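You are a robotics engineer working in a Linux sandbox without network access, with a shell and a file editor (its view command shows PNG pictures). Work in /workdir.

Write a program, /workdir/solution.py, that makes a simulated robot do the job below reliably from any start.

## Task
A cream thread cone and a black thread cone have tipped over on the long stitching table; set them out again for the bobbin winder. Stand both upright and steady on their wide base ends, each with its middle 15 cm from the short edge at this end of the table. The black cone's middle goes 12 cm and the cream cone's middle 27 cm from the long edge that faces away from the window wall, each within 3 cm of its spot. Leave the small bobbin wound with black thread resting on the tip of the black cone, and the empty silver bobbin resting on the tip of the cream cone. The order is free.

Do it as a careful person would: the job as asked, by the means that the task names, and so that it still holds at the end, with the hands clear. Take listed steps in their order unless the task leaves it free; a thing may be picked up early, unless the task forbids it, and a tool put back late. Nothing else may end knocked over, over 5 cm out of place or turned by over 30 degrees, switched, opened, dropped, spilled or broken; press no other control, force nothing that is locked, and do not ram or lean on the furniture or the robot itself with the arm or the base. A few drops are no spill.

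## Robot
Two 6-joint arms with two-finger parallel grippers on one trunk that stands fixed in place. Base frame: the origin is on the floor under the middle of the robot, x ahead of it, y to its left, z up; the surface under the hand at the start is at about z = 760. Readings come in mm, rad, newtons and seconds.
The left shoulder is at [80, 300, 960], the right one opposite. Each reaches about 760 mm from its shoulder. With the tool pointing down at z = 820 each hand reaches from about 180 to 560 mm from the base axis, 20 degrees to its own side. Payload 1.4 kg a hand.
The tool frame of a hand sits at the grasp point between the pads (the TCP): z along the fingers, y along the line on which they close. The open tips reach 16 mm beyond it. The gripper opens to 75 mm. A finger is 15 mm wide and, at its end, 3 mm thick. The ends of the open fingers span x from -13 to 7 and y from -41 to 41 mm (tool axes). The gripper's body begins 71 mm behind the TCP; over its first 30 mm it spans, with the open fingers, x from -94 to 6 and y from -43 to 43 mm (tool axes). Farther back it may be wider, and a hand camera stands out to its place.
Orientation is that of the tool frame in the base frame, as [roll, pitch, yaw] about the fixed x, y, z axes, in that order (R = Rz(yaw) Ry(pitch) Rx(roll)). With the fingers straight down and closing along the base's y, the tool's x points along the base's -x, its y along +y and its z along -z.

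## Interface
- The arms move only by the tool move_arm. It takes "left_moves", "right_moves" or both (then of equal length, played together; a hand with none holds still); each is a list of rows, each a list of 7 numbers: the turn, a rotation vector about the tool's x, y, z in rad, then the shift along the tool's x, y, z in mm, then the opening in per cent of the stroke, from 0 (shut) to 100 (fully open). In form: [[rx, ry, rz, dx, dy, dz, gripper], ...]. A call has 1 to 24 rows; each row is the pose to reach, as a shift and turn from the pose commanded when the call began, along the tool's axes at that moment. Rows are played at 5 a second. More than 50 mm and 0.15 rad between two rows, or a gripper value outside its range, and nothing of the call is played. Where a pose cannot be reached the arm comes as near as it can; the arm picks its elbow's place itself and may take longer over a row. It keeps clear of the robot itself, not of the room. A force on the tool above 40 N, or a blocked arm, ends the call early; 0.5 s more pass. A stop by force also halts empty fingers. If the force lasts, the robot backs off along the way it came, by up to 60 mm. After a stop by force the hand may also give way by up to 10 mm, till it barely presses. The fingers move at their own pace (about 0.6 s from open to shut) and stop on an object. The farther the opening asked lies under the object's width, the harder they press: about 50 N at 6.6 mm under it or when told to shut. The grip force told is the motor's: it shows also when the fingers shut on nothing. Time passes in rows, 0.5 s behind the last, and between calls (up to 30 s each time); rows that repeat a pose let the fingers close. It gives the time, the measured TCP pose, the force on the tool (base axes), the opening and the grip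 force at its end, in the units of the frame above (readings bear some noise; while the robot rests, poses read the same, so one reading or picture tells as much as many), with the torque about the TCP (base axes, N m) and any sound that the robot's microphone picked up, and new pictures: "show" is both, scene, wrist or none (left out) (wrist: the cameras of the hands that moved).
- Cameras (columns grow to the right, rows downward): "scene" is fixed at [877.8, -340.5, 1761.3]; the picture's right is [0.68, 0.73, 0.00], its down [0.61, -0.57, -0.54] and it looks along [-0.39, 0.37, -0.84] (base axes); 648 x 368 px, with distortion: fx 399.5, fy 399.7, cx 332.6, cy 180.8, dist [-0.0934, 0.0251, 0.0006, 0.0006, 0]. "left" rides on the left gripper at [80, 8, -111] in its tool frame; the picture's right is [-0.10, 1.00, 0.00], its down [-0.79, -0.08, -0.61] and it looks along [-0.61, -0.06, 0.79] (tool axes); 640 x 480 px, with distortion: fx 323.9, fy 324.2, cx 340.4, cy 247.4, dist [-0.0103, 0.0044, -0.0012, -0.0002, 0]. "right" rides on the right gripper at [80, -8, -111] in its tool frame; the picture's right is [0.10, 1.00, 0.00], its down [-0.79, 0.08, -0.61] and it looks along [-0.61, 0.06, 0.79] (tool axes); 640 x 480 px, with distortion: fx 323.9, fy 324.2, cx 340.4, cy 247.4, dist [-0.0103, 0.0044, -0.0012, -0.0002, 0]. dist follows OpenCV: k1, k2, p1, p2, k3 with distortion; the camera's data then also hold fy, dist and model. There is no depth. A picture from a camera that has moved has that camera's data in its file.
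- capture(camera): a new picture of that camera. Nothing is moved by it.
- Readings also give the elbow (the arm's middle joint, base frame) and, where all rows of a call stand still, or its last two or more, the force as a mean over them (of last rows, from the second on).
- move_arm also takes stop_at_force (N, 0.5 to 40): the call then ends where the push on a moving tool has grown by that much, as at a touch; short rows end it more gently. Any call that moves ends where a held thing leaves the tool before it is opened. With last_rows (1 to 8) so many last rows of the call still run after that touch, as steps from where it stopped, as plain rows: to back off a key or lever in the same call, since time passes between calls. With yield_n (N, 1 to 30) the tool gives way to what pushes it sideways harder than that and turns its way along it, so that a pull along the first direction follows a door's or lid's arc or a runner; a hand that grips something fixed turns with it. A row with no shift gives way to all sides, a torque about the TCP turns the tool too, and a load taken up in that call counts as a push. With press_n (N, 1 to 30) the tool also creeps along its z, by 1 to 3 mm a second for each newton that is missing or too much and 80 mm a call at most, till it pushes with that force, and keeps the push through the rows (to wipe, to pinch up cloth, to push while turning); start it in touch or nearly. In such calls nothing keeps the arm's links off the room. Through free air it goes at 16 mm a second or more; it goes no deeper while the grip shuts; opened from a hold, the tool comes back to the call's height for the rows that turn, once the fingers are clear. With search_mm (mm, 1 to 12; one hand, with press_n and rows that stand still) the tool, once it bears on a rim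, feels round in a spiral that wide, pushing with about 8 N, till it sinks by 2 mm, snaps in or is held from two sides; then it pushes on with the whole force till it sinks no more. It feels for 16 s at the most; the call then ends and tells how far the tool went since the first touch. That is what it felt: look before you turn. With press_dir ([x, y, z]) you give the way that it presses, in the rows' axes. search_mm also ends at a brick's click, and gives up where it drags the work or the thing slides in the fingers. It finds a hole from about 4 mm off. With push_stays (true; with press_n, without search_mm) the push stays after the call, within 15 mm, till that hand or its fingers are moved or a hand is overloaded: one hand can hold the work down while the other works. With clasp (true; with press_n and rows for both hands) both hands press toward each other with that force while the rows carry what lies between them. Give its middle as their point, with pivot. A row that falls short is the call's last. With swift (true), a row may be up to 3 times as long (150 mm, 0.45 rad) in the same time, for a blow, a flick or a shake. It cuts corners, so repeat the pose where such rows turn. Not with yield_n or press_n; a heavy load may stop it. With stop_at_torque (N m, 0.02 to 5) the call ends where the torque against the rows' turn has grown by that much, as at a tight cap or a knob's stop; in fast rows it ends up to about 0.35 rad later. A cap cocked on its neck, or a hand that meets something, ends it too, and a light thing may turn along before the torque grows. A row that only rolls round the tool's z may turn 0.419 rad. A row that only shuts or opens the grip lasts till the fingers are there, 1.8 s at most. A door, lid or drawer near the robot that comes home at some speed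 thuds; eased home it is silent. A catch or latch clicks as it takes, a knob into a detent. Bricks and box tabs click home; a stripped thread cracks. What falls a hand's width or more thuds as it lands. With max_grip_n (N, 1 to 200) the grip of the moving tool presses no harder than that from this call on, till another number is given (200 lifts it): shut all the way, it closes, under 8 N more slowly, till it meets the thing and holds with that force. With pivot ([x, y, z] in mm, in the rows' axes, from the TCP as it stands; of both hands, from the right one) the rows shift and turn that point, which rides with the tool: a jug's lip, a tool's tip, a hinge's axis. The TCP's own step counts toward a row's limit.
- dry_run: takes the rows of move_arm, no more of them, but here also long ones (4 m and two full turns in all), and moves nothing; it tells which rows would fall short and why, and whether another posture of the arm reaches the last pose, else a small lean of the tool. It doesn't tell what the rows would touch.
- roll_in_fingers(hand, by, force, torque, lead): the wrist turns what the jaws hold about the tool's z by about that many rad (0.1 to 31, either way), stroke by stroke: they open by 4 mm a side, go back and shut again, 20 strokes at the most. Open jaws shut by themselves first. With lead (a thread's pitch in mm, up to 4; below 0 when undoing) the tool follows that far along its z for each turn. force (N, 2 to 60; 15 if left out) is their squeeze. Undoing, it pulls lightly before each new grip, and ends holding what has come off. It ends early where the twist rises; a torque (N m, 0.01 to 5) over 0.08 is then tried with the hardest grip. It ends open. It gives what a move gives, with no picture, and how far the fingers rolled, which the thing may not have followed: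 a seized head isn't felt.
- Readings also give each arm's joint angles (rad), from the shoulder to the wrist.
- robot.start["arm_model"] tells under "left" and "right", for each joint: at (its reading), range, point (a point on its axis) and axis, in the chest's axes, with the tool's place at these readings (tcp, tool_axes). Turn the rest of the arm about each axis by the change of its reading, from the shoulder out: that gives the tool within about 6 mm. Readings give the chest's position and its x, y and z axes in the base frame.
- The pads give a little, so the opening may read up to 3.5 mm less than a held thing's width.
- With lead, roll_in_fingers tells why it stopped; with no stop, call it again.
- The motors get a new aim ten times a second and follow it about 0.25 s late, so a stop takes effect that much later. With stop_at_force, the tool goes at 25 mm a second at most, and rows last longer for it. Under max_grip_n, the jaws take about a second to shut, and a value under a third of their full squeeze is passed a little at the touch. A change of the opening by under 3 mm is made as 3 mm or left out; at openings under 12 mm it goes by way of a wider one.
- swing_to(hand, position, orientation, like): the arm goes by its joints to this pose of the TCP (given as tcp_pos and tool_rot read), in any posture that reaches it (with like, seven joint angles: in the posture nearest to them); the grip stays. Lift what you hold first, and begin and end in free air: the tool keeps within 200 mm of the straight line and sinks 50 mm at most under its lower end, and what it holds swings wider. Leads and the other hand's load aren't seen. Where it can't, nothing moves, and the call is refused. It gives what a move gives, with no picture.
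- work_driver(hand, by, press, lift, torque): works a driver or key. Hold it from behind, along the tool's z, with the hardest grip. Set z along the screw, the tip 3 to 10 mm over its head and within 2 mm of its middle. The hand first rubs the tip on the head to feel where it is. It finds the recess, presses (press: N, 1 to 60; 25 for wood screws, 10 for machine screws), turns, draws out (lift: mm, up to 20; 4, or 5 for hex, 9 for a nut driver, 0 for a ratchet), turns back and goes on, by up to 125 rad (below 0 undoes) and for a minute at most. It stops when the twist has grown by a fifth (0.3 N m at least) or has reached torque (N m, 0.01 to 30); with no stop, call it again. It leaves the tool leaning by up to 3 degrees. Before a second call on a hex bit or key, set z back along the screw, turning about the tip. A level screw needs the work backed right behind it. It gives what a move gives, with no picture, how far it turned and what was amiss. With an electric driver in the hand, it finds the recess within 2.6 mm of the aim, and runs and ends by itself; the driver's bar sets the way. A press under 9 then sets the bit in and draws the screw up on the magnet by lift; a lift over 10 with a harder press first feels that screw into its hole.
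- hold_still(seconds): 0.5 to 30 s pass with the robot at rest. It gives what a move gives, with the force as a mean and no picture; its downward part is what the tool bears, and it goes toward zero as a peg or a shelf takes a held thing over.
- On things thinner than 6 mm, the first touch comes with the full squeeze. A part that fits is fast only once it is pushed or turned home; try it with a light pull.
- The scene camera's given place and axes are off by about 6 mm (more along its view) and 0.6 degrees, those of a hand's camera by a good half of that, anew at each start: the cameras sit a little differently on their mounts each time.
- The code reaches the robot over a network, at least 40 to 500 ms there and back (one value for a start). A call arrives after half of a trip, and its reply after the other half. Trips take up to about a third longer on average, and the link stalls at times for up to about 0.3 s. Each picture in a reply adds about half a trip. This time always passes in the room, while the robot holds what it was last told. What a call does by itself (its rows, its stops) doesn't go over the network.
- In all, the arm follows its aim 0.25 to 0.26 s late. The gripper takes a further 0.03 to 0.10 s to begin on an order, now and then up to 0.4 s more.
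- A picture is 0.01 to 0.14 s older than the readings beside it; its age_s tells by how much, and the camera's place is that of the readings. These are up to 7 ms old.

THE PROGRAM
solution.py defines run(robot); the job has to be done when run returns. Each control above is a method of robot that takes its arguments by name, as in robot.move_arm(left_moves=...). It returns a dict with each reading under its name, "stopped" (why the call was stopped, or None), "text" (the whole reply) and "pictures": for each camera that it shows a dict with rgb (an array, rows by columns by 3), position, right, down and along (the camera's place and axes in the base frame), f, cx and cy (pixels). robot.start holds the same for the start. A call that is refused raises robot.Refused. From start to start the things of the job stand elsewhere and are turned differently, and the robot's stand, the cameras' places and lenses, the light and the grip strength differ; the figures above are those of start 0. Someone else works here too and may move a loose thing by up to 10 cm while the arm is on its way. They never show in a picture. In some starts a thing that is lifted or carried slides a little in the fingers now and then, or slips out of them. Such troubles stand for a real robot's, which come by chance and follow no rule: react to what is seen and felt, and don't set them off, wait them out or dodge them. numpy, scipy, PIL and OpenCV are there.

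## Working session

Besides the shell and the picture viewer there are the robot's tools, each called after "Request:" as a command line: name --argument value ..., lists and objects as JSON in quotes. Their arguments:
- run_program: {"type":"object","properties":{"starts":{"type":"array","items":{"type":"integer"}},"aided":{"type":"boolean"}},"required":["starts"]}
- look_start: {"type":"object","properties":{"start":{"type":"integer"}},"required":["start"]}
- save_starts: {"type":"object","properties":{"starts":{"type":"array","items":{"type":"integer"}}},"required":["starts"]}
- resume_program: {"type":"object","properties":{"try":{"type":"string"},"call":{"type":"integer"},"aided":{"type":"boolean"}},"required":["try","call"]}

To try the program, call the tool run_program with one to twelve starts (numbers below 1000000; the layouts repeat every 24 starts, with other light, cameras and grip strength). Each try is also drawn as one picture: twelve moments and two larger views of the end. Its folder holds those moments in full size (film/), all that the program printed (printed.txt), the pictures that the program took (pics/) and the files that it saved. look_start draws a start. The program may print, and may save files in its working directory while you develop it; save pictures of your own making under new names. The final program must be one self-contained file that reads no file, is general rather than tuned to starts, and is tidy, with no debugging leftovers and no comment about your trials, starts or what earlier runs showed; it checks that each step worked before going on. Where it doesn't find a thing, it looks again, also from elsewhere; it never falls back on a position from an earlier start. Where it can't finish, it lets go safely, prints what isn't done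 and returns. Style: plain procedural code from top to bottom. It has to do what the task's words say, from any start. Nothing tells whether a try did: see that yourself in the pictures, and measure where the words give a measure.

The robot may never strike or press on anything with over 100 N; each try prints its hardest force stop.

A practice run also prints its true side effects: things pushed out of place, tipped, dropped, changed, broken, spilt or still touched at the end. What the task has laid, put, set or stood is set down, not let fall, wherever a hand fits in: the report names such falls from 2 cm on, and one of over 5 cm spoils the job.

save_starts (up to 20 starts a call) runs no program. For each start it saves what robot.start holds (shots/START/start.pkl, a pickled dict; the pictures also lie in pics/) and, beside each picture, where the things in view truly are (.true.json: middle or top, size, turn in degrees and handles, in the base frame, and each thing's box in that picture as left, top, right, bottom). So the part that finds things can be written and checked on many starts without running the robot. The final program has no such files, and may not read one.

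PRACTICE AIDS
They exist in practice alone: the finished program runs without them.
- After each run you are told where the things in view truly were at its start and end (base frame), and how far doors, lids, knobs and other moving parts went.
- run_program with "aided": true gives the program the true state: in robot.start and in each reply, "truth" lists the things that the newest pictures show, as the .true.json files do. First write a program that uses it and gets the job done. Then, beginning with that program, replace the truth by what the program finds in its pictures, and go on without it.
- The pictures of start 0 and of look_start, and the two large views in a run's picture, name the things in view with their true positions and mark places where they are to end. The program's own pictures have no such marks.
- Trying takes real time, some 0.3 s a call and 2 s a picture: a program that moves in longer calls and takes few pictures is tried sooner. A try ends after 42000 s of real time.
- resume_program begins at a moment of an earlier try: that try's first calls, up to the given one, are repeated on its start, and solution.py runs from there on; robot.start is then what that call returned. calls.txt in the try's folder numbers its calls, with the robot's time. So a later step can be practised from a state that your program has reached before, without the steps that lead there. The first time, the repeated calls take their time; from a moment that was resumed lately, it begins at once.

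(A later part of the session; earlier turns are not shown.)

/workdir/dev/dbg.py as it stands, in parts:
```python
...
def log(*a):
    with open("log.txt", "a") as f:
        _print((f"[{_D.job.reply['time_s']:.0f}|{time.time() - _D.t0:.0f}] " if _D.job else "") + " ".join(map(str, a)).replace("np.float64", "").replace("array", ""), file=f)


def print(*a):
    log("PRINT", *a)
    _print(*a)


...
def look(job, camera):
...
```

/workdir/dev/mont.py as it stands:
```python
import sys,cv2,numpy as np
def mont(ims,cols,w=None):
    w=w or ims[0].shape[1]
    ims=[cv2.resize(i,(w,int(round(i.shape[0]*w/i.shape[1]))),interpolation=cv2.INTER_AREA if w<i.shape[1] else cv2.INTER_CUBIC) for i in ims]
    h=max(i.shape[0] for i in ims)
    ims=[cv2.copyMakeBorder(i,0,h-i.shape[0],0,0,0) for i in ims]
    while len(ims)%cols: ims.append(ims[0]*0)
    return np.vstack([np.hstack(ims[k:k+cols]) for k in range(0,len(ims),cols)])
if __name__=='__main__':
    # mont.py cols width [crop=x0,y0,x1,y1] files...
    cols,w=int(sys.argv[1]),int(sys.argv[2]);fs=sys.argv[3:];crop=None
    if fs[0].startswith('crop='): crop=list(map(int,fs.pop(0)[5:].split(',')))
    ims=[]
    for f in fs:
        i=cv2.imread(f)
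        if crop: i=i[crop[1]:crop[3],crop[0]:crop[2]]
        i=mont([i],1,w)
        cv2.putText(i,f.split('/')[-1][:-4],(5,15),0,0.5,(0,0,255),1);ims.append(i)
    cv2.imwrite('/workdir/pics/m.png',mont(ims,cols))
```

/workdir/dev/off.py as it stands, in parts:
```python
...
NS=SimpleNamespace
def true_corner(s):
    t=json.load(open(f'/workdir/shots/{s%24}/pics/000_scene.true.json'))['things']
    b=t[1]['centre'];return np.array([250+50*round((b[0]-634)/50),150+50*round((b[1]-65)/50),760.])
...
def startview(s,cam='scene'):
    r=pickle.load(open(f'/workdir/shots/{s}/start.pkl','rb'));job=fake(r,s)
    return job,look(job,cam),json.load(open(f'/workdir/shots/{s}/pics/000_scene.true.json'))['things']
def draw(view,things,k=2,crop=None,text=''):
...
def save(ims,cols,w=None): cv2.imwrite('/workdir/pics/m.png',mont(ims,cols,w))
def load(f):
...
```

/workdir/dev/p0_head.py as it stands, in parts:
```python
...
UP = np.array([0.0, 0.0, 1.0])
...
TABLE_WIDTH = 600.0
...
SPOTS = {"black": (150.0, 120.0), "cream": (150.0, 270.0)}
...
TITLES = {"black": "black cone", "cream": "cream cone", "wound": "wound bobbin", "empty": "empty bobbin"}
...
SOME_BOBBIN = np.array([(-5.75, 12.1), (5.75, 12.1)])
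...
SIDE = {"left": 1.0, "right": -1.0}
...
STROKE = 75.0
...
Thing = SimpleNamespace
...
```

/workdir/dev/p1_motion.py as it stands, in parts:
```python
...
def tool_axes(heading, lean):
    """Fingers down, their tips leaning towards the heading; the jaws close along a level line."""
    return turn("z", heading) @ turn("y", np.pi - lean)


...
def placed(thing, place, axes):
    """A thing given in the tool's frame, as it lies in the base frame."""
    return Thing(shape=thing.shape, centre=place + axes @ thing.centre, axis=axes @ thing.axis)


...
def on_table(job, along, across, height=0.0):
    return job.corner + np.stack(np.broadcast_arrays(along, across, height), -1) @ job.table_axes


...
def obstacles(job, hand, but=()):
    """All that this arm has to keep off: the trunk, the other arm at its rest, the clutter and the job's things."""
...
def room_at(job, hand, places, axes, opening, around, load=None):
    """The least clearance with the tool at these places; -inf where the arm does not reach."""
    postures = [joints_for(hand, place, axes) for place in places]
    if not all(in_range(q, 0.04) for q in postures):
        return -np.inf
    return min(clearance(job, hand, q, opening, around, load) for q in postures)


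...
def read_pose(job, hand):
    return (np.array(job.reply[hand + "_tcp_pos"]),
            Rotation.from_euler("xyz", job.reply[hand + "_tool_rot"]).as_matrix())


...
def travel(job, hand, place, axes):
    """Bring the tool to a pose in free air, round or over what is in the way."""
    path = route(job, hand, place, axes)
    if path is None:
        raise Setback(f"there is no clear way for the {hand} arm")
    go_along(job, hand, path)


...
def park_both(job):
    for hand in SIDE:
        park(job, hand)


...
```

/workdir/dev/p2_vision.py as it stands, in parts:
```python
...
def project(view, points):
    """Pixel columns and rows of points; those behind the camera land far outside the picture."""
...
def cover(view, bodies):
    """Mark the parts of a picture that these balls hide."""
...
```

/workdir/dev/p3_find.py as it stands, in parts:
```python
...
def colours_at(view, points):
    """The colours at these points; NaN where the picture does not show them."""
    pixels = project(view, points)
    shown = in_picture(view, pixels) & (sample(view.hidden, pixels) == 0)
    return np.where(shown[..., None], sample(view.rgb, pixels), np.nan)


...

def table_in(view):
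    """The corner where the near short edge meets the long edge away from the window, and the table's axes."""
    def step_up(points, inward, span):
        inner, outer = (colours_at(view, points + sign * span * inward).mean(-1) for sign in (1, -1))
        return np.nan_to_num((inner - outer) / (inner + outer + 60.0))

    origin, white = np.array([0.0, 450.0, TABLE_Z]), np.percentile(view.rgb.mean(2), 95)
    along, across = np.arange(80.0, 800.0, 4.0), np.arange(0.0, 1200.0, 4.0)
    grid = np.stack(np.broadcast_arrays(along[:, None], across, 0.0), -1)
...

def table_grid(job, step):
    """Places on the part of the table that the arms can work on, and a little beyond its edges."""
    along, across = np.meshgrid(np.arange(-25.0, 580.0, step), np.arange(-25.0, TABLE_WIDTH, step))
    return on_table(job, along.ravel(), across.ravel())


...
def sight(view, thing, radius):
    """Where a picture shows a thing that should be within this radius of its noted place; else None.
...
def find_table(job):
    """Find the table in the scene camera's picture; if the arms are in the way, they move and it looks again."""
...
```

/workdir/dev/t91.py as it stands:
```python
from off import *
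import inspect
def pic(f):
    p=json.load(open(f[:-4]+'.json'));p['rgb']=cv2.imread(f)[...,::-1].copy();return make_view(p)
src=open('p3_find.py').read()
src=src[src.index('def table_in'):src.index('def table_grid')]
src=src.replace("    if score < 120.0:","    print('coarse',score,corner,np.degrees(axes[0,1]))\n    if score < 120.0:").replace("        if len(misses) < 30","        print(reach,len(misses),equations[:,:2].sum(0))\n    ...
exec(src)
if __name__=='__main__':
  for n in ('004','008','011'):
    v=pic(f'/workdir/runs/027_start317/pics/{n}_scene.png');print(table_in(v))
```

Request:
save_starts --starts '[420,421,422,423,424,425,426,427,428,429,430,431,432,433,434,435,436,437,438,439]'

```text
shots/420: start.pkl, pics/000_scene.true.json, pics/000_right.true.json, pics/000_left.true.json
shots/421: start.pkl, pics/000_scene.true.json, pics/000_right.true.json, pics/000_left.true.json
shots/422: start.pkl, pics/000_scene.true.json, pics/000_right.true.json, pics/000_left.true.json
shots/423: start.pkl, pics/000_scene.true.json, pics/000_right.true.json, pics/000_left.true.json
shots/424: start.pkl, pics/000_scene.true.json, pics/000_right.true.json, pics/000_left.true.json
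shots/425: start.pkl, pics/000_scene.true.json, pics/000_right.true.json, pics/000_left.true.json
shots/426: start.pkl, pics/000_scene.true.json, pics/000_right.true.json, pics/000_left.true.json
shots/427: start.pkl, pics/000_scene.true.json, pics/000_right.true.json, pics/000_left.true.json
shots/428: start.pkl, pics/000_scene.true.json, pics/000_right.true.json, pics/000_left.true.json
shots/429: start.pkl, pics/000_scene.true.json, pics/000_right.true.json, pics/000_left.true.json
shots/430: start.pkl, pics/000_scene.true.json, pics/000_right.true.json, pics/000_left.true.json
shots/431: start.pkl, pics/000_scene.true.json, pics/000_right.true.json, pics/000_left.true.json
shots/432: start.pkl, pics/000_scene.true.json, pics/000_right.true.json, pics/000_left.true.json
shots/433: start.pkl, pics/000_scene.true.json, pics/000_right.true.json, pics/000_left.true.json
shots/434: start.pkl, pics/000_scene.true.json, pics/000_right.true.json, pics/000_left.true.json
shots/435: start.pkl, pics/000_scene.true.json, pics/000_right.true.json, pics/000_left.true.json
shots/436: start.pkl, pics/000_scene.true.json, pics/000_right.true.json, pics/000_left.true.json
shots/437: start.pkl, pics/000_scene.true.json, pics/000_right.true.json, pics/000_left.true.json
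shots/438: start.pkl, pics/000_scene.true.json, pics/000_right.true.json, pics/000_left.true.json
shots/439: start.pkl, pics/000_scene.true.json, pics/000_right.true.json, pics/000_left.true.json
```

```bash
cd /workdir/dev; export OMP_NUM_THREADS=1 OPENBLAS_NUM_THREADS=1
cp ../solution.py final_027.py
cat > t95.py <<'EOF'
from off import *
src=open('p3_find.py').read()
src=src[src.index('def table_in'):src.index('def table_grid')]
import multiprocessing as mp
def one(s):
    job,v,T=startview(s);cover(v,np.zeros((0,4)))
    r=pickle.load(open(f'/workdir/shots/{s}/start.pkl','rb'));job.rail=np.zeros((0,4));v=look(job,'scene')
    t=table_in(v);c=true_corner(s)
    return s,None if t is None else np.r_[(t[0]-c)[:2],np.degrees(t[1][0,1])]
if __name__=='__main__':
    S=sorted(int(d.split('/')[-1]) for d in glob.glob('/workdir/shots/*'))
    R=mp.Pool(2).map(one,S)
    print('none',[s for s,e in R if e is None]);print('big',[(s,e) for s,e in R if e is not None and (np.abs(e)>[28,28,2]).any()])
    E=np.array([e for s,e in R if e is not None]);print(len(E),E.mean(0),E.std(0))
EOF
python3 t95.py
cat > x3.py <<'EOF'


def run(robot):
    job = SimpleNamespace(
        robot=robot, reply=robot.start, aim={}, rest={}, opening=dict.fromkeys(SIDE, STROKE), load=dict.fromkeys(SIDE),
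        held=None, mount_errors={hand: [] for hand in SIDE}, scene_shift=np.zeros(3), corner=None, table_axes=None,
        rail=np.zeros((0, 4)), clutter={}, things={}, last_seen={}, misses={}, done=set(),
        attempts=dict.fromkeys(TITLES, 0))
    for hand in SIDE:
        job.aim[hand] = read_pose(job, hand)
        job.opening[hand] = job.reply[hand + "_opening"]
        job.rest[hand] = np.array([250.0, 300 * SIDE[hand], 940.0])
    find_table(job)
    if job.corner is None:
        job.corner, job.table_axes = np.array([250., 150, 760]), np.diag([1., -1, 1])
    park_both(job)
    job.opening["right"] = STROKE
    for lean, across, heading in ((20, 260., 0.), (10, 230., 0.), (28, 330., 0.15)):
        axes = tool_axes(heading, np.radians(lean))
        for h in range(400, 250, -10):
            place = on_table(job, -h * np.tan(np.radians(lean + 6)), across, h) - axes @ [80, 0, -111.]
            if room_at(job, "right", [place], axes, STROKE, obstacles(job, "right")) > 10:
                log("POSE", lean, h, place)
                travel(job, "right", place, axes)
                look(job, "right")
                break
EOF
cat p0_head.py p1_motion.py p2_vision.py p3_find.py p4_job.py dbg.py x3.py > ../solution.py; tail -3 /workdir/runs/027_start321/calls.txt
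```

```text
none [39, 410, 415]
big [(26, array([-10.4, -30.2,  -0.2]))]
77 [-2.4 -2.2 -0.1] [11.3  9.7  0.4]
406 600.0 s move_arm
407 600.1 s capture
408 600.6 s capture
```

Request:
run_program --starts '[317,321,400,401,403,404,405,406,407,408,410,412]' --aided true

```text
start 317: the program ran to its end; ended at 33 s after 17 calls; force stops 0; side effects: none; picture: runs/030_start317/film.png
truly, at the start (base frame, mm): thread cone middle [633.0, -50.0, 787.0], turned -90.0 degrees; thread cone middle [629.0, 69.0, 787.0], turned -91.0 degrees; empty bobbin middle [672.0, -270.0, 766.0], turned -121.0 degrees; bobbin middle [398.0, -40.0, 765.0], turned -146.0 degrees
truly, at the end (base frame, mm): thread cone middle [633.0, -50.0, 787.0], turned -90.0 degrees; third stitching row table top top [2450.0, -150.0, 760.0], turned -180.0 degrees; thread cone middle [629.0, 69.0, 787.0], turned -91.0 degrees; empty bobbin middle [672.0, -270.0, 766.0], turned -121.0 degrees; bobbin middle [398.0, -40.0, 765.0], turned -146.0 degrees

start 321: the program ran to its end; ended at 20 s after 12 calls; force stops 0; side effects: none; picture: runs/030_start321/film.png
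truly, at the start (base frame, mm): thread cone middle [621.0, -9.0, 786.0], turned 124.0 degrees; thread cone middle [634.0, 67.0, 786.0], turned -90.0 degrees; empty bobbin middle [682.0, -76.0, 766.0], turned -52.0 degrees; bobbin middle [531.0, -12.0, 765.0], turned -51.0 degrees
truly, at the end (base frame, mm): thread cone middle [621.0, -9.0, 786.0], turned 124.0 degrees; third stitching row table top top [2450.0, -150.0, 760.0], turned -180.0 degrees; thread cone middle [634.0, 67.0, 786.0], turned -90.0 degrees; empty bobbin middle [682.0, -76.0, 766.0], turned -52.0 degrees; bobbin middle [531.0, -12.0, 765.0], turned -51.0 degrees

start 400: the program ran to its end; ended at 21 s after 12 calls; force stops 0; side effects: none; picture: runs/030_start400/film.png
truly, at the start (base frame, mm): thread cone middle [633.0, -102.0, 787.0], turned -91.0 degrees; thread cone middle [634.0, 17.0, 787.0], turned -90.0 degrees; empty bobbin middle [590.0, -161.0, 766.0], turned 26.0 degrees; bobbin middle [612.0, 50.0, 765.0], turned 65.0 degrees
truly, at the end (base frame, mm): thread cone middle [633.0, -102.0, 787.0], turned -91.0 degrees; thread cone middle [634.0, 17.0, 787.0], turned -90.0 degrees; empty bobbin middle [590.0, -161.0, 766.0], turned 26.0 degrees; bobbin middle [612.0, 50.0, 765.0], turned 65.0 degrees

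start 401: the program ran to its end; ended at 21 s after 12 calls; force stops 0; side effects: none; picture: runs/030_start401/film.png
truly, at the start (base frame, mm): thread cone middle [633.0, -50.0, 787.0], turned -90.0 degrees; thread cone middle [634.0, 65.0, 787.0], turned -90.0 degrees; empty bobbin middle [517.0, -127.0, 766.0], turned -69.0 degrees; bobbin middle [387.0, 94.0, 765.0], turned 138.0 degrees; thread cone middle [784.0, -290.0, 822.0], turned 29.0 degrees
truly, at the end (base frame, mm): thread cone middle [633.0, -50.0, 787.0], turned -90.0 degrees; third stitching row table top top [2450.0, -150.0, 760.0], turned -180.0 degrees; thread cone middle [634.0, 65.0, 787.0], turned -90.0 degrees; empty bobbin middle [517.0, -127.0, 766.0], turned -69.0 degrees; bobbin middle [387.0, 94.0, 765.0], turned 138.0 degrees

start 403: the program ran to its end; ended at 19 s after 12 calls; force stops 0; side effects: none; picture: runs/030_start403/film.png
truly, at the start (base frame, mm): thread cone middle [633.0, -100.0, 787.0], turned -90.0 degrees; thread cone middle [634.0, 15.0, 787.0], turned -90.0 degrees; empty bobbin middle [591.0, -360.0, 766.0], turned -99.0 degrees; bobbin middle [623.0, -39.0, 765.0], turned -129.0 degrees
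truly, at the end (base frame, mm): thread cone middle [633.0, -100.0, 787.0], turned -90.0 degrees; third stitching row table top top [2450.0, -200.0, 760.0], turned -180.0 degrees; thread cone middle [634.0, 15.0, 787.0], turned -90.0 degrees; empty bobbin middle [591.0, -360.0, 766.0], turned -99.0 degrees; bobbin middle [623.0, -39.0, 765.0], turned -129.0 degrees

start 404: the program ran to its end; ended at 25 s after 12 calls; force stops 0; side effects: none; picture: runs/030_start404/film.png
truly, at the start (base frame, mm): thread cone middle [633.0, -50.0, 787.0], turned -90.0 degrees; thread cone middle [634.0, 65.0, 787.0], turned -90.0 degrees; empty bobbin middle [343.0, -306.0, 766.0], turned 28.0 degrees; bobbin middle [294.0, 122.0, 765.0], turned 30.0 degrees; thread cone middle [754.0, -290.0, 822.0], turned 29.0 degrees; thread cone middle [834.0, -290.0, 822.0], turned 12.0 degrees
truly, at the end (base frame, mm): thread cone middle [633.0, -50.0, 787.0], turned -90.0 degrees; third stitching row table top top [2450.0, -150.0, 760.0], turned -180.0 degrees; thread cone middle [634.0, 65.0, 787.0], turned -90.0 degrees; empty bobbin middle [343.0, -306.0, 766.0], turned 28.0 degrees; bobbin middle [294.0, 122.0, 765.0], turned 30.0 degrees

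start 405: the program ran to its end; ended at 18 s after 12 calls; force stops 0; side effects: none; picture: runs/030_start405/film.png
truly, at the start (base frame, mm): thread cone middle [633.0, 0.0, 787.0], turned -90.0 degrees; thread cone middle [634.0, 115.0, 787.0], turned -90.0 degrees; empty bobbin middle [366.0, -282.0, 766.0], turned -51.0 degrees; bobbin middle [312.0, 62.0, 765.0], turned -111.0 degrees; thread cone middle [685.0, -240.0, 822.0], turned 29.0 degrees; thread cone middle [765.0, -240.0, 822.0], turned 12.0 degrees
truly, at the end (base frame, mm): thread cone middle [633.0, 0.0, 787.0], turned -90.0 degrees; third stitching row table top top [2450.0, -100.0, 760.0], turned -180.0 degrees; thread cone middle [634.0, 115.0, 787.0], turned -90.0 degrees; empty bobbin middle [366.0, -282.0, 766.0], turned -51.0 degrees; bobbin middle [312.0, 62.0, 765.0], turned -111.0 degrees

start 406: the program crashed; ended at 0 s after 1 calls; force stops 0; side effects: none; picture: runs/030_start406/film.png
truly, at the start (base frame, mm): thread cone middle [633.0, -100.0, 787.0], turned -90.0 degrees; thread cone middle [634.0, 15.0, 787.0], turned -90.0 degrees; empty bobbin middle [423.0, -357.0, 766.0], turned 151.0 degrees; bobbin middle [307.0, -61.0, 765.0], turned -163.0 degrees; thread cone middle [699.0, -340.0, 822.0], turned 29.0 degrees; thread cone middle [779.0, -340.0, 822.0], turned 12.0 degrees
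truly, at the end (base frame, mm): thread cone middle [633.0, -100.0, 787.0], turned -90.0 degrees; thread cone middle [634.0, 15.0, 787.0], turned -90.0 degrees; empty bobbin middle [423.0, -357.0, 766.0], turned 151.0 degrees; bobbin middle [307.0, -61.0, 765.0], turned -163.0 degrees; thread cone middle [699.0, -340.0, 822.0], turned 29.0 degrees; thread cone middle [779.0, -340.0, 822.0], turned 12.0 degrees
Traceback (most recent call last):
  File "solution.py", line 1698, in run
    find_table(job)
    ~~~~~~~~~~^^^^^
  File "solution.py", line 986, in find_table
    park(job, hand, np.array([0.0, shift, 0.0]))
    ~~~~^^^^^^^^^^^^^^^^^^^^^^^^^^^^^^^^^^^^^^^^
  File "solution.py", line 446, in park
    travel(job, hand, place + shift, axes)
    ~~~~~~^^^^^^^^^^^^^^^^^^^^^^^^^^^^^^^^
  File "solution.py", line 403, in travel
    go_along(job, hand, path)
    ~~~~~~~~^^^^^^^^^^^^^^^^^
  File "solution.py", line 395, in go_along
    follow(job, hand, [pose_at(hand, q) for q in path[:-1]] + [last], pace=40.0)
    ~~~~~~^^^^^^^^^^^^^^^^^^^^^^^^^^^^^^^^^^^^^^^^^^^^^^^^^^^^^^^^^^^^^^^^^^^^^^
  File "solution.py", line 1618, in follow
    _follow(job, hand, poses, pace, **o)
    ~~~~~~~^^^^^^^^^^^^^^^^^^^^^^^^^^^^^
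  File "solution.py", line 315, in follow
    job.reply = job.robot.move_arm(**{hand + "_moves": rows}, **options)
                ~~~~~~~~~~~~~~~~~~^^^^^^^^^^^^^^^^^^^^^^^^^^^^^^^^^^^^^^
Refused: 100.13333333333333 is not a number from 0 to 100

start 407: the program crashed; ended at 6 s after 2 calls; force stops 0; side effects: none; picture: runs/030_start407/film.png
truly, at the start (base frame, mm): thread cone middle [583.0, 0.0, 787.0], turned -90.0 degrees; thread cone middle [584.0, 115.0, 787.0], turned -90.0 degrees; empty bobbin middle [502.0, -23.0, 766.0], turned 174.0 degrees; bobbin middle [268.0, 154.0, 765.0], turned 30.0 degrees; thread cone middle [757.0, -240.0, 822.0], turned 29.0 degrees
truly, at the end (base frame, mm): thread cone middle [583.0, 0.0, 787.0], turned -90.0 degrees; thread cone middle [584.0, 115.0, 787.0], turned -90.0 degrees; empty bobbin middle [502.0, -23.0, 766.0], turned 174.0 degrees; bobbin middle [268.0, 154.0, 765.0], turned 30.0 degrees
Traceback (most recent call last):
  File "solution.py", line 1698, in run
    find_table(job)
    ~~~~~~~~~~^^^^^
  File "solution.py", line 986, in find_table
    park(job, hand, np.array([0.0, shift, 0.0]))
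    ~~~~^^^^^^^^^^^^^^^^^^^^^^^^^^^^^^^^^^^^^^^^
  File "solution.py", line 446, in park
    travel(job, hand, place + shift, axes)
    ~~~~~~^^^^^^^^^^^^^^^^^^^^^^^^^^^^^^^^
  File "solution.py", line 403, in travel
    go_along(job, hand, path)
    ~~~~~~~~^^^^^^^^^^^^^^^^^
  File "solution.py", line 395, in go_along
    follow(job, hand, [pose_at(hand, q) for q in path[:-1]] + [last], pace=40.0)
    ~~~~~~^^^^^^^^^^^^^^^^^^^^^^^^^^^^^^^^^^^^^^^^^^^^^^^^^^^^^^^^^^^^^^^^^^^^^^
  File "solution.py", line 1618, in follow
    _follow(job, hand, poses, pace, **o)
    ~~~~~~~^^^^^^^^^^^^^^^^^^^^^^^^^^^^^
  File "solution.py", line 323, in follow
    raise Setback(f"the {hand} arm touches something")
<run_path>.Setback: the right arm touches something

start 408: the program ran to its end; ended at 18 s after 12 calls; force stops 0; side effects: none; picture: runs/030_start408/film.png
truly, at the start (base frame, mm): thread cone middle [633.0, -50.0, 787.0], turned -90.0 degrees; thread cone middle [634.0, 65.0, 787.0], turned -90.0 degrees; empty bobbin middle [517.0, -350.0, 766.0], turned -13.0 degrees; bobbin middle [395.0, -58.0, 765.0], turned 120.0 degrees
truly, at the end (base frame, mm): thread cone middle [633.0, -50.0, 787.0], turned -90.0 degrees; third stitching row table top top [2450.0, -150.0, 760.0], turned -180.0 degrees; thread cone middle [634.0, 65.0, 787.0], turned -90.0 degrees; empty bobbin middle [517.0, -350.0, 766.0], turned -13.0 degrees; bobbin middle [395.0, -58.0, 765.0], turned 120.0 degrees

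start 410: the program ran to its end; ended at 20 s after 12 calls; force stops 0; side effects: none; picture: runs/030_start410/film.png
truly, at the start (base frame, mm): thread cone middle [633.0, -50.0, 787.0], turned -90.0 degrees; thread cone middle [634.0, 65.0, 787.0], turned -90.0 degrees; empty bobbin middle [290.0, -307.0, 766.0], turned -96.0 degrees; bobbin middle [330.0, -45.0, 765.0], turned -3.0 degrees; thread cone middle [657.0, -290.0, 822.0], turned 29.0 degrees; thread cone middle [737.0, -290.0, 822.0], turned 12.0 degrees
truly, at the end (base frame, mm): thread cone middle [633.0, -50.0, 787.0], turned -90.0 degrees; third stitching row table top top [2450.0, -150.0, 760.0], turned -180.0 degrees; thread cone middle [634.0, 65.0, 787.0], turned -90.0 degrees; empty bobbin middle [290.0, -307.0, 766.0], turned -96.0 degrees; bobbin middle [330.0, -45.0, 765.0], turned -3.0 degrees

start 412: the program ran to its end; ended at 18 s after 12 calls; force stops 0; side effects: none; picture: runs/030_start412/film.png
truly, at the start (base frame, mm): thread cone middle [633.0, -50.0, 787.0], turned -90.0 degrees; thread cone middle [634.0, 65.0, 787.0], turned -90.0 degrees; empty bobbin middle [629.0, -115.0, 766.0], turned -167.0 degrees; bobbin middle [607.0, 28.0, 765.0], turned -9.0 degrees
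truly, at the end (base frame, mm): thread cone middle [633.0, -50.0, 787.0], turned -90.0 degrees; third stitching row table top top [2450.0, -150.0, 760.0], turned -180.0 degrees; thread cone middle [634.0, 65.0, 787.0], turned -90.0 degrees; empty bobbin middle [629.0, -115.0, 766.0], turned -167.0 degrees; bobbin middle [607.0, 28.0, 765.0], turned -9.0 degrees
```

```bash
cd /workdir/dev; cp final_027.py ../solution.py; cat ../runs/030_start407/log.txt | cut -c1-400; cat ../runs/030_start407/calls.txt; python3 - <<'EOF'
import pickle
for s in (407,23,431):
    r=pickle.load(open(f'/workdir/shots/{s}/start.pkl','rb'));print(s,r['right_tcp_pos'],r['right_joint angles'],r['right_elbow'],r['right_force'])
EOF
grep -h "mv right" ../runs/0{19,2}*_start{143,167,191,215,239}/log.txt 2>/dev/null | head -3 | cut -c1-200; python3 mont.py 3 520 ../runs/030_start407/pics/000_scene.png ../runs/030_start407/pics/000_right.png ../shots/23/pics/000_scene.png $(ls ../runs/030_start321/pics/*_right.png | sed -n '3p;5p;7p') $(ls ../runs/030_start405/pics/*_right.png | sed -n '3p;5p;7p')
```

```text
[3|5]       mv left 10 at [249.7 300.5 939.8] defl [ 3.2  0.8 -0.4] F [3.3, -0.6, 1.3] q2 2.11 op 75.0 0.0 
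[6|10]       mv right 10 at [ 286.1 -268.6  940.6] defl [39.6 33.   0.4] F [10.5, 16.1, -0.2] q2 2.10 op 73.8 0.1 ('EXTRA', {'the right forearm leant on something, up to 16 N': ''})
1 3.2 s move_arm
2 6.4 s move_arm
407 [389.3, -221.2, 885.3] [0.204, 0.459, 0.0, 1.635, 1.037, 1.564, 0.204] [193.9, -271.9, 1197.1] [-0.2, -1.0, -0.4]
23 [388.7, -221.8, 884.9] [0.204, 0.461, 0.0, 1.637, 1.037, 1.566, 0.204] [194.0, -271.9, 1197.1] [-1.0, -0.4, 0.2]
431 [389.2, -221.2, 885.3] [0.204, 0.459, 0.0, 1.635, 1.037, 1.564, 0.204] [194.0, -271.8, 1197.1] [-0.9, -0.5, 0.1]
[6|9]       mv right 9 at [ 249.2 -220.9  939.8] defl [ 2.2  1.8 -0.6] F [2.5, 1.2, 0.8] q2 2.05 op 75.0 0.0 
[10|15]       mv right 7 at [ 259.1 -114.4  978.5] defl [-3.6 -3.6 -1.2] F [-3.7, -3.6, -2.8] q2 1.87 op 75.0 0.0 
[18|48]       mv right 9 at [ 431.3 -115.2  979.6] defl [0.2 0.2 1.6] F [-7.8, -2.8, -3.9] q2 1.19 op 75.0 0.2 
```

View /workdir/pics/m.png

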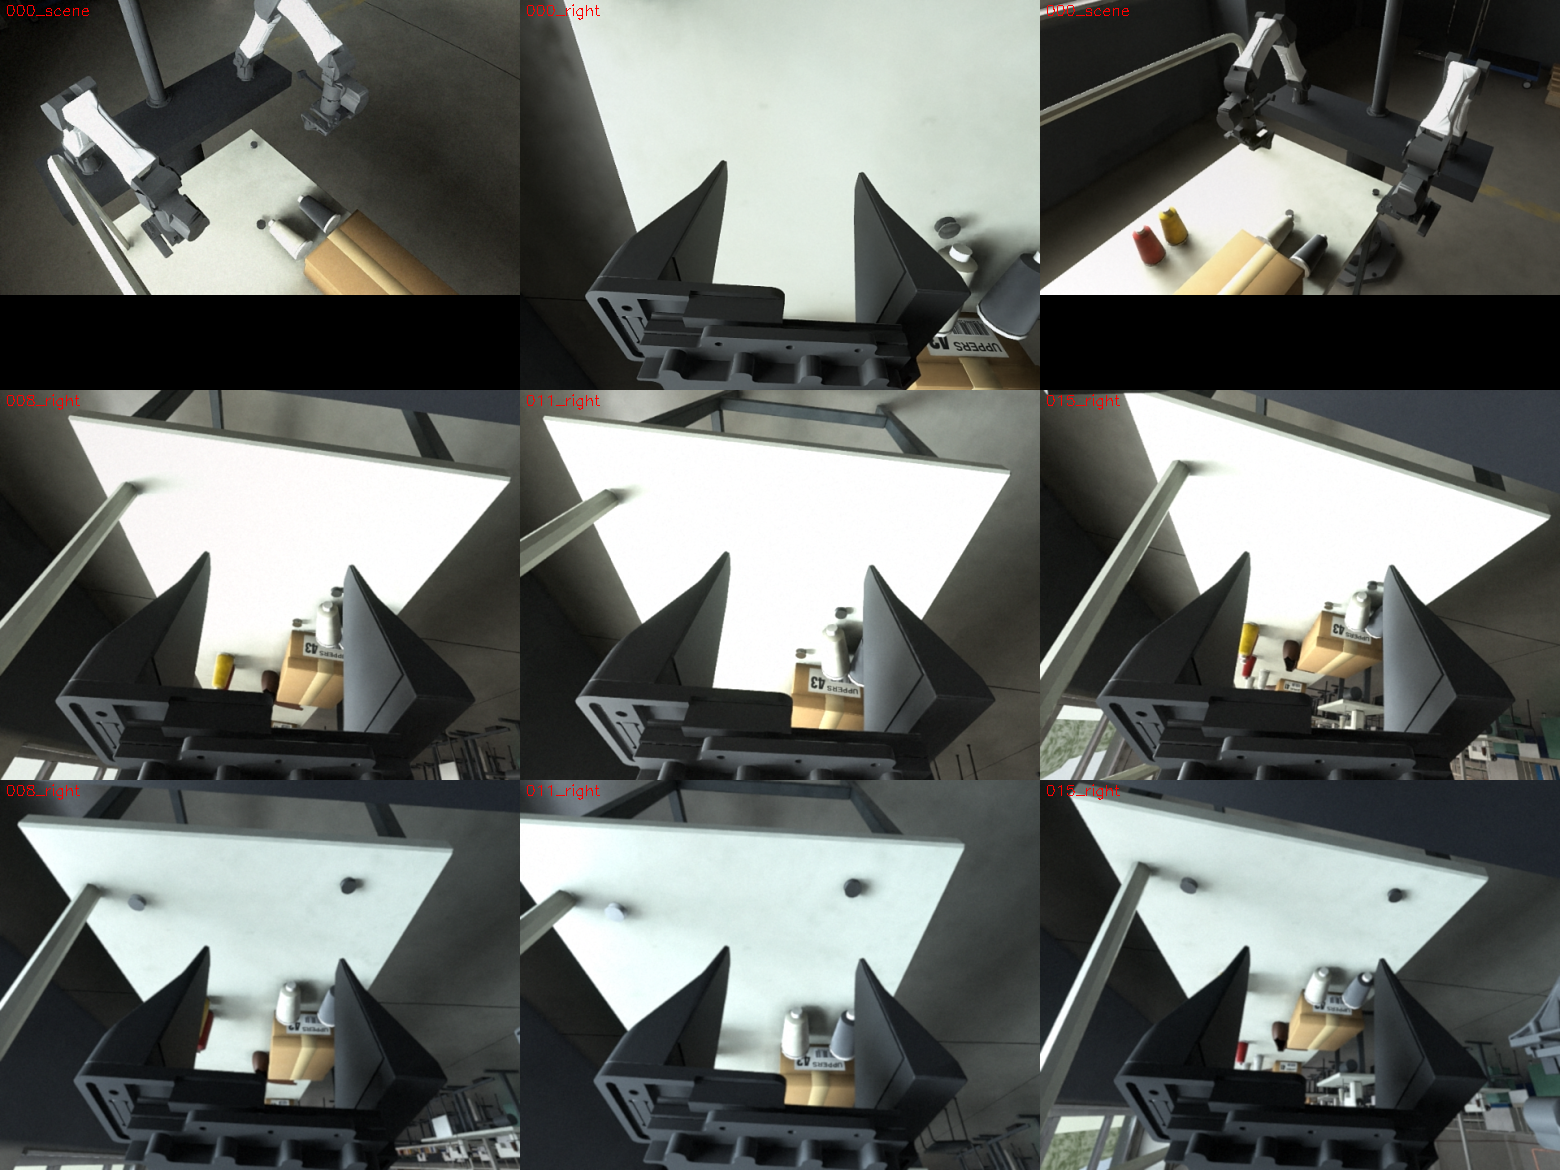

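```bash
cd /workdir/dev; export OMP_NUM_THREADS=1 OPENBLAS_NUM_THREADS=1
python3 - <<'EOF'
from off import *
d=pickle.load(open(sorted(glob.glob('/workdir/runs/030_start405/v*right*'))[0],'rb'))
print([t for t in d['truth'] if 'table' in t['name']])
ims=[]
for f in sorted(glob.glob('/workdir/runs/030_*/v*right*'))[::3]:
    job,v,T=load(f)
    ims.append(cv2.resize(v.rgb[20:130,:,::-1].copy(),None,fx=1.2,fy=1.2))
    cv2.putText(ims[-1],f.split('/')[-2][-3:],(4,120),0,0.6,(0,0,255),1)
    for col in (200,450):
        g=cv2.GaussianBlur(v.rgb.mean(2),(3,1),0)[:,col];k=np.argmax(g[:150]>0.92*np.median(g[130:170]))
        print(f.split('/')[-2][-3:],g[max(k-18,0):k+5].round().astype(int))
save(ims,2)
EOF
```

```text
[]
317 [ 60  86 107 119 118 114 115 115 116 115 113 127 165 202 220 223 225 228 239 252 255 255 255]
317 [ 41  49  75 101 110 111 113 111 108 108 107 116 145 188 208 211 211 221 247 255 255 255 253]
321 [ 33  35  52  85  86  86  86  86  86  86  84 106 167 202 205 203 202 216 243 250 250 249 247]
321 [130 128 112  79  70  72  73  72  74  75  71  97 164 186 185 184 185 203 246 254 254 254 253]
400 [102 102  96  80  78  78  80  81  80  80  78  91 152 185 186 185 185 190 212 220 221 219 220]
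400 [102 103  86  74  74  75  75  75  76  76  72  98 166 182 180 180 180 191 210 215 216 216 215]
401 [ 60  97 103 102 100 101 100 100 100  98 105 149 192 195 193 193 194 212 235 239 238 238 238]
401 [ 89  87  88  87  88  88  88  89  90  89  93 139 183 185 183 181 184 212 234 234 234 235 236]
403 [ 37  46  87 111 114 114 115 116 117 118 118 116 141 203 230 230 229 228 234 253 254 255 255]
403 [ 99 102 103 104 105 105 105 104 105 104 112 167 209 212 210 209 209 226 249 251 250 250 250]
404 [ 50  52  54  53  51  74 116 128 126 127 128 129 130 130 132 132 149 194 219 222 219 220 223]
404 [ 92  97 111 115 114 115 116 119 118 121 123 136 175 201 205 204 206 212 223 229 230 230 230]
405 [ 83  80  81  81  81  82  91  98  98 100 100 101 101 101 100 107 143 184 197 196 196 200 212]
405 [ 95  95  96  96  96  95  96  98  99  97  99 121 157 176 177 177 183 202 218 222 222 220 220]
408 [ 62  79  88  89  89  90  91  91  92  92  95 115 144 154 153 152 155 170 192 201 201 201 200]
408 [ 41  58  73  76  77  77  76  76  76  75  82 105 128 139 139 138 143 158 174 180 180 180 179]
410 [150 144 124 118 120 121 122 122 121 121 121 153 214 219 217 216 217 229 250 250 249 251 250]
410 [110 111 112 112 111 111 111 111 111 111 110 126 177 211 213 211 209 216 236 248 248 247 247]
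412 [170 179  92  79  83  85  84  85  84  84  84  78 127 188 180 180 178 172 229 241 236 238 237]
412 [104  88  71  74  74  75  75  75  74  76  71  83 159 157 157 156 153 183 228 224 222 221 222]
```

View /workdir/pics/m.png

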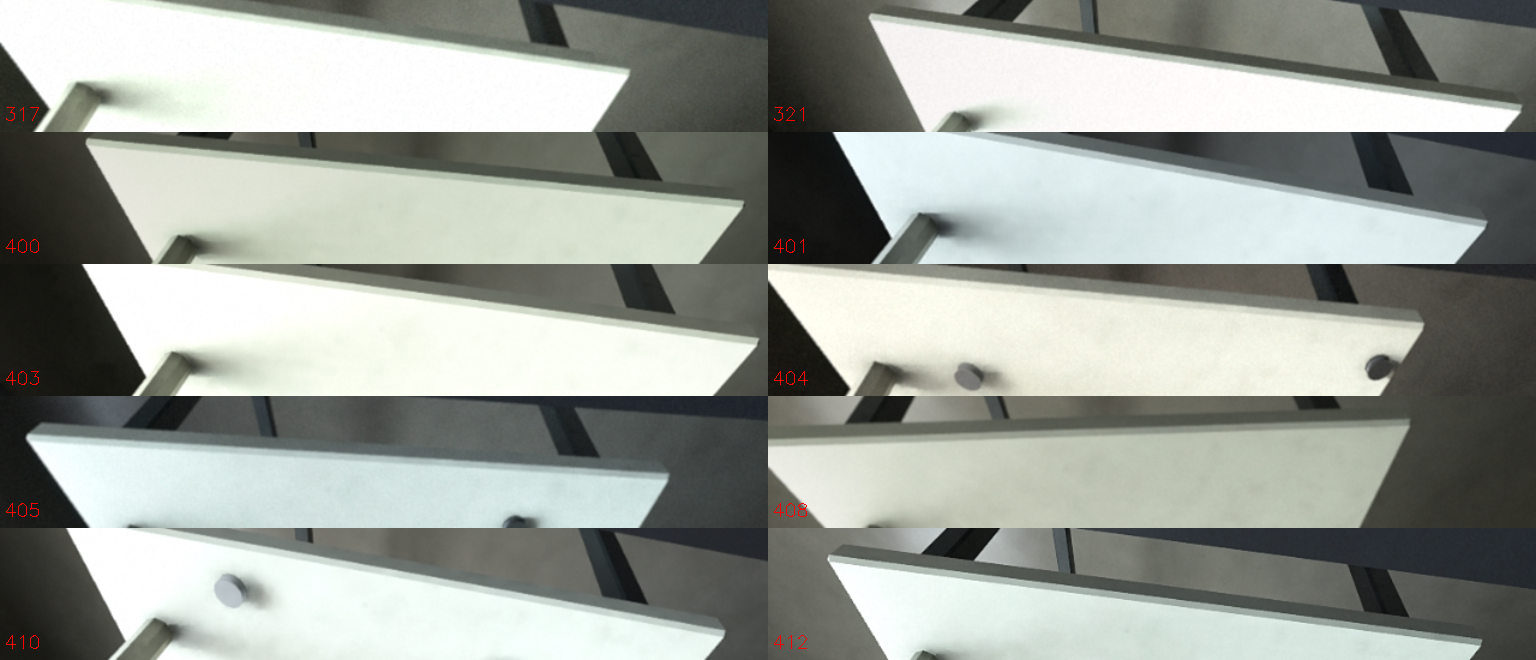

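```bash
cd /workdir/dev; export OMP_NUM_THREADS=1 OPENBLAS_NUM_THREADS=1
cat > n1.py <<'EOF'
BEVEL = 5.0


def step_up(view, points, inward, span):
    """How much lighter a picture is just inward of these points than just outward; 0 where it does not show them."""
    inner, outer = (colours_at(view, points + sign * span * inward).mean(-1) for sign in (1, -1))
    return np.nan_to_num((inner - outer) / (inner + outer + 60.0))


def fit_table(view, corner, axes, loose, reaches):
    short, long = np.arange(15.0, TABLE_WIDTH - 10.0, 6.0), np.arange(15.0, 380.0, 5.0)
    rim = np.array([(0.0, run, -BEVEL) for run in short]
                   + [(run, side, -BEVEL) for side in (0.0, TABLE_WIDTH) for run in long])
    edge = np.repeat([0, 1, 2], [len(short), len(long), len(long)])
    change = np.zeros(6)
    for reach in reaches:
        spin = Rotation.from_rotvec(change[3:]).as_matrix()
        new_corner, new_axes = view.position + spin @ (corner - view.position) + change[:3], axes @ spin.T
        points, inward = new_corner + rim @ new_axes, np.array([new_axes[0], new_axes[1], -new_axes[1]])[edge]
        offsets = np.linspace(-reach, reach, 61)
        steps = step_up(view, points[:, None] + offsets[:, None] * inward[:, None], inward[:, None], 2.0 + reach / 25)
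        misses, found = offsets[steps.argmax(1)], steps.max(1) > 0.1
        found &= np.abs(misses) < reach
        rays = points - view.position
        gains = inward - np.outer(np.sum(rays * inward, 1) / (rays @ new_axes[2]), new_axes[2])
        slopes = np.hstack([gains, np.cross(rays, gains)])
        step, stiffness = np.zeros(6), np.diag(9.0 / np.square(loose))
        for scale in np.geomspace(reach, 1.0 + reach / 20, 8):
            weights = found / (1 + np.square((slopes @ step - misses) / scale))
            step = np.linalg.solve(slopes.T @ (weights[:, None] * slopes) + stiffness,
                                   slopes.T @ (weights * misses) - stiffness @ change)
        change = change + step
    return new_corner, new_axes, np.bincount(edge, found & (np.abs(misses) < 2.0)), change
EOF
cat > t96.py <<'EOF'
from off import *
exec(open('n1.py').read())
E=[];C=[]
for f in sorted(glob.glob('/workdir/runs/030_*/v*right*')):
    job,v,T=load(f);s=int(f.split('start')[1][:3]);t0=time.time()
    c,ax,n,ch=fit_table(v,job.corner,job.table_axes,np.array([20,20,12,.1,.1,.1]),(90,45,20,10,6,6));dt=time.time()-t0
    tc=true_corner(s);TA=np.diag([1.,-1,1])
    M=TA.T@ax  # base<-read
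    tcp=v.hand
    tcp_true=tc+M@(tcp-c)
    v.position=tc+M@(v.position-c);v.axes=v.axes@M.T;v.hand=None
    out=[]
    for t in T:
        p=np.array(t['centre'],float)
        if 'bobbin' in t['name'] and p[0]<tc[0]+280:
            b=sight(v,Thing(shape=SOME_BOBBIN,centre=p,axis=UP),20.)
            if b is not None: out.append((b.centre-p)[:2]);E.append(out[-1])
    print(s,n,ch[:3],np.degrees(ch[3:]),'read-true tcp',tcp-tcp_true,'scene err',(job.corner-tc)[:2],*out,'%.2f'%dt);C.append(tcp-tcp_true)
E=np.array(E);print(E.mean(0),E.std(0));C=np.array(C);print(C.mean(0),C.std(0))
EOF
python3 t96.py
```

```text
317 [90. 53. 53.] [ 17.5 -10.1  -3.6] [-2.6  1.6 -3.2] read-true tcp [ 10.9 -16.9  -7.4] scene err [-6.6  1.9] [-0.6  1. ] 0.04
317 [68. 42. 42.] [15.8 -5.3  2.2] [-2.8  2.5 -3.4] read-true tcp [  6.3 -12.7  -2.6] scene err [-6.6  1.9] [0.3 0.6] 0.05
317 [74. 60. 52.] [17.9 -5.6  1.5] [-2.6  1.1 -3.1] read-true tcp [ 12.6 -12.8  -2.3] scene err [-6.6  1.9] [-1.1 -1.1] 0.04
321 [96. 58. 64.] [-11.2  13.5  -0.5] [ 5.6 -4.5  1.5] read-true tcp [-9.1 27.5  7.9] scene err [-2.4  3. ] 0.05
321 [96. 47. 64.] [-11.1   7.   -5.4] [ 4.9 -5.4  1.5] read-true tcp [-6.6 19.7  4.1] scene err [-2.4  3. ] 0.04
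321 [87.  0.  5.] [ 2.3  6.8 -1.1] [ 4.4 -2.   0.2] read-true tcp [-1.4 17.4  3.7] scene err [-2.4  3. ] 0.04
400 [96. 68. 64.] [-8.3 16.8  1.7] [ 2.9 -2.   2.7] read-true tcp [-5.  11.6  5.5] scene err [  2.  -15.9] 0.04
400 [88. 54. 66.] [-7.9 11.1 -1. ] [ 3.3 -2.5  2.6] read-true tcp [-3.1  6.1  3.2] scene err [  2.  -15.9] 0.04
400 [32.  0.  3.] [ 0.2  1.5 -0.4] [-1.3 -1.8  1.5] read-true tcp [  2.2 -12.8   3.2] scene err [  2.  -15.9] 0.05
401 [91. 61. 64.] [-2.2 14.   2.8] [ 3.5 -0.8 -2.7] read-true tcp [-6.2 11.2  3.9] scene err [-9.9 -1.1] [-2.8 -0.2] [-0.5  0.1] 0.04
401 [49. 47. 66.] [-2.7 -4.2  2. ] [ 4.5 -1.3 -3.1] read-true tcp [-5.4 -2.3  4.7] scene err [-9.9 -1.1] [-2.4  5.9] [-2.8  3. ] 0.04
401 [76. 58. 55.] [-6.2 16.8  4.7] [ 3.9 -0.1 -2.7] read-true tcp [-9.2 12.1  5.6] scene err [-9.9 -1.1] [-4.  -1.4] [-0.9 -1.2] 0.04
403 [96. 69. 63.] [-4.6 16.8  6.1] [ 4.7 -0.2  1. ] read-true tcp [-9.1 13.2  5.1] scene err [ -3.7 -12.8] 0.04
403 [65. 52. 66.] [ -5.5 -12.5   5.6] [ 7.2 -0.7  0.5] read-true tcp [ -8.9 -10.5   8.1] scene err [ -3.7 -12.8] 0.04
403 [60.  0.  2.] [-1.6  0.6 -0.5] [ 0.6  0.4 -1.1] read-true tcp [ -5.9 -14.2  -1. ] scene err [ -3.7 -12.8] 0.05
404 [45. 54. 59.] [ 13.3 -35.5   4.6] [0.7 1.8 0.3] read-true tcp [  3.9 -31.8   1.8] scene err [-6.2  1.8] [ 8.8 10.8] [-4.4  3.3] 0.04
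404 [47. 44. 46.] [  9.1 -27.5   8.5] [ 0.4  2.3 -0.1] read-true tcp [ -1.6 -24.8   4.7] scene err [-6.2  1.8] [5.4 7.8] [-1.8  2.5] 0.04
404 [66. 61. 51.] [-2.3 -6.9  3. ] [-2.7  1.3  0.4] read-true tcp [-10.9  -6.7  -1.5] scene err [-6.2  1.8] [12.9 -0.5] [16.8 -1.3] 0.05
405 [95. 62. 64.] [ 0.7 -6.6 -1.6] [-1.5 -2.7  2.7] read-true tcp [5.2 1.1 3.5] scene err [2.6 3.5] [-2.1  1.8] [-0. -0.] 0.04
405 [71. 51. 51.] [-1.1 -6.1 -2.2] [-1.6 -2.3  2.7] read-true tcp [3.9 0.2 1.5] scene err [2.6 3.5] [-1.3  1.4] [0.1 0.4] 0.05
405 [37. 60. 24.] [ 3.4 -5.4 -0.3] [-1.  -3.   2.4] read-true tcp [ 5.  10.1  5. ] scene err [2.6 3.5] [-2.7 -2.8] [ 4.5 -3.6] 0.04
408 [94. 69. 61.] [ 13.  -11.7  -3.9] [-6.1  0.7  4.8] read-true tcp [ 14.4 -16.6  -7.1] scene err [ 3.8 -6. ] [-3.3  1.6] [-0.5  0.9] 0.04
408 [73. 57. 52.] [ 7.5 -7.7  0.2] [-5.2  1.8  4.9] read-true tcp [  6.9 -14.2  -4.2] scene err [ 3.8 -6. ] [0.4 0.4] 0.04
408 [74.  0.  3.] [-2.7 -1.3 -0.3] [-5.4  0.5  5.2] read-true tcp [-1.9 -1.  -3.9] scene err [ 3.8 -6. ] 0.04
410 [96. 57. 65.] [-12.9   4.8  -0.7] [ 4.5 -2.8 -1.5] read-true tcp [-8.1 19.1  5.7] scene err [-0.6 12.9] [-1.4  1.2] [-0.4  0.6] 0.04
410 [80. 46. 63.] [-11.5   2.3  -4.7] [ 3.5 -3.5 -1.7] read-true tcp [-5.1 16.9  2.2] scene err [-0.6 12.9] [-0.1  1. ] [0.4 0.3] 0.04
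410 [79. 55. 57.] [-15.7   8.3   2.7] [ 5.1 -1.9 -1.5] read-true tcp [-11.8  22.8   8.8] scene err [-0.6 12.9] [-2.2 -0.1] [-0.5 -1.2] 0.04
412 [85. 62. 64.] [10.3  5.7  1.9] [ 3.  -2.6  1.5] read-true tcp [-4.  13.9  6.5] scene err [-13.9   0.5] 0.04
412 [72. 49. 66.] [10.7  2.6 -0.8] [ 2.5 -3.   1.4] read-true tcp [-2.2  9.1  3.8] scene err [-13.9   0.5] 0.04
412 [85. 58. 50.] [10.3 10.1  4.4] [ 3.3 -1.9  1.2] read-true tcp [-6.5 17.8  8.8] scene err [-13.9   0.5] 0.04
[0.5 1. ] [4.7 2.9]
[-1.7  1.8  2.6] [ 7.1 15.4  4.4]
```

```bash
cd /workdir/dev; export OMP_NUM_THREADS=1 OPENBLAS_NUM_THREADS=1
cat > t97.py <<'EOF'
from off import *
A={'black':[],'cream':[]};rows=[]
for d in sorted(glob.glob('/workdir/runs/02[12456]_*')):
    s=int(d[-3:]);tc=true_corner(s);seen={};c0=None
    for f in sorted(glob.glob(d+'/v*_scene_*')):
        D=pickle.load(open(f,'rb'));job=NS(**D['job'])
        if job.corner is None: continue
        if c0 is None: c0=job.corner-job.scene_shift-tc
        if job.held in SPOTS and job.held not in seen:
            hand=[h for h in SIDE if job.load[h] is not None][0]
            cone=placed(job.load[hand],*read_pose(job,hand))
            T=[np.array(t['centre'],float) for t in D['truth'] if 'cone' in t['name']]
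            t=min(T,key=lambda t:np.linalg.norm(t-cone.centre))
            if np.linalg.norm(t-cone.centre)<60:
                seen[job.held]=(hand,(cone.centre-t)[:2]);A[job.held].append(np.r_[(cone.centre-t)[:2],c0[:2],hand=='left'])
for n,a in A.items():
    a=np.array(a);print(n,len(a),'left',a[:,4].sum(),'arm err mean',a[:,:2].mean(0),'sd',a[:,:2].std(0),'max',np.abs(a[:,:2]).max(0))
    e=np.linalg.norm(a[:,2:4]-a[:,:2],axis=1);print('  miss without alignment',np.percentile(e,[25,50,75,90,100]),(e>16).mean(),(e>20).mean())
EOF
python3 t97.py
```

```text
black 60 left 57.0 arm err mean [-1.4 -2.1] sd [4.5 2.9] max [12.4  7.4]
  miss without alignment [ 9.8 12.9 19.2 23.2 27.4] 0.43333333333333335 0.21666666666666667
cream 59 left 3.0 arm err mean [-2.6  1.3] sd [5.4 2.9] max [17.9 10.1]
  miss without alignment [ 7.8 14.8 20.  23.9 32.8] 0.423728813559322 0.2542372881355932
```

```bash
cd /workdir/dev; export OMP_NUM_THREADS=1 OPENBLAS_NUM_THREADS=1
cat > t98.py <<'EOF'
from t91 import *
ims=[]
for s in (39,410,415,26):
    job,v,T=startview(s);job.rail=np.zeros((0,4));v=look(job,'scene');print(s,true_corner(s));table_in(v)
    ims.append(draw(v,[],1,text=str(s)))
exec(open('n1.py').read())
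for f in sorted(glob.glob('/workdir/runs/030_start404/v*right*'))[:1]+sorted(glob.glob('/workdir/runs/030_start408/v*right*'))[2:]:
    job,v,T=load(f)
    c,ax,n,ch=fit_table(v,job.corner,job.table_axes,np.array([20,20,12,.1,.1,.1]),(90,45,20,10,6,6))
    im=draw(v,[],1)
    for (cc,aa),col in (((job.corner,job.table_axes),(0,200,0)),((c,ax),(0,0,255))):
      for a,b in (((0,0),(0,600)),((0,0),(380,0)),((0,600),(380,600))):
        for p in project(v,cc+np.linspace((*a,-5),(*b,-5),40)@aa): cv2.circle(im,tuple(np.round(p).astype(int).tolist()),1,col,-1)
    ims.append(im)
save(ims,2,648)
EOF
python3 t98.py
```

```text
39 [250. 150. 760.]
coarse 163.77122948437218 [252. 166. 760.] 0.0
32.0 86 [86.  0.]
410 [250. 150. 760.]
coarse 191.67836633498243 [256. 162. 760.] 0.0
32.0 81 [81.  0.]
415 [250. 150. 760.]
coarse 134.5744051555782 [240. 202. 760.] 0.0
32.0 73 [70.  3.]
26 [250. 150. 760.]
coarse 160.98694118202292 [244. 126. 760.] 0.0
32.0 111 [91. 20.]
12.0 103 [91. 12.]
6.0 103 [91. 12.]
```

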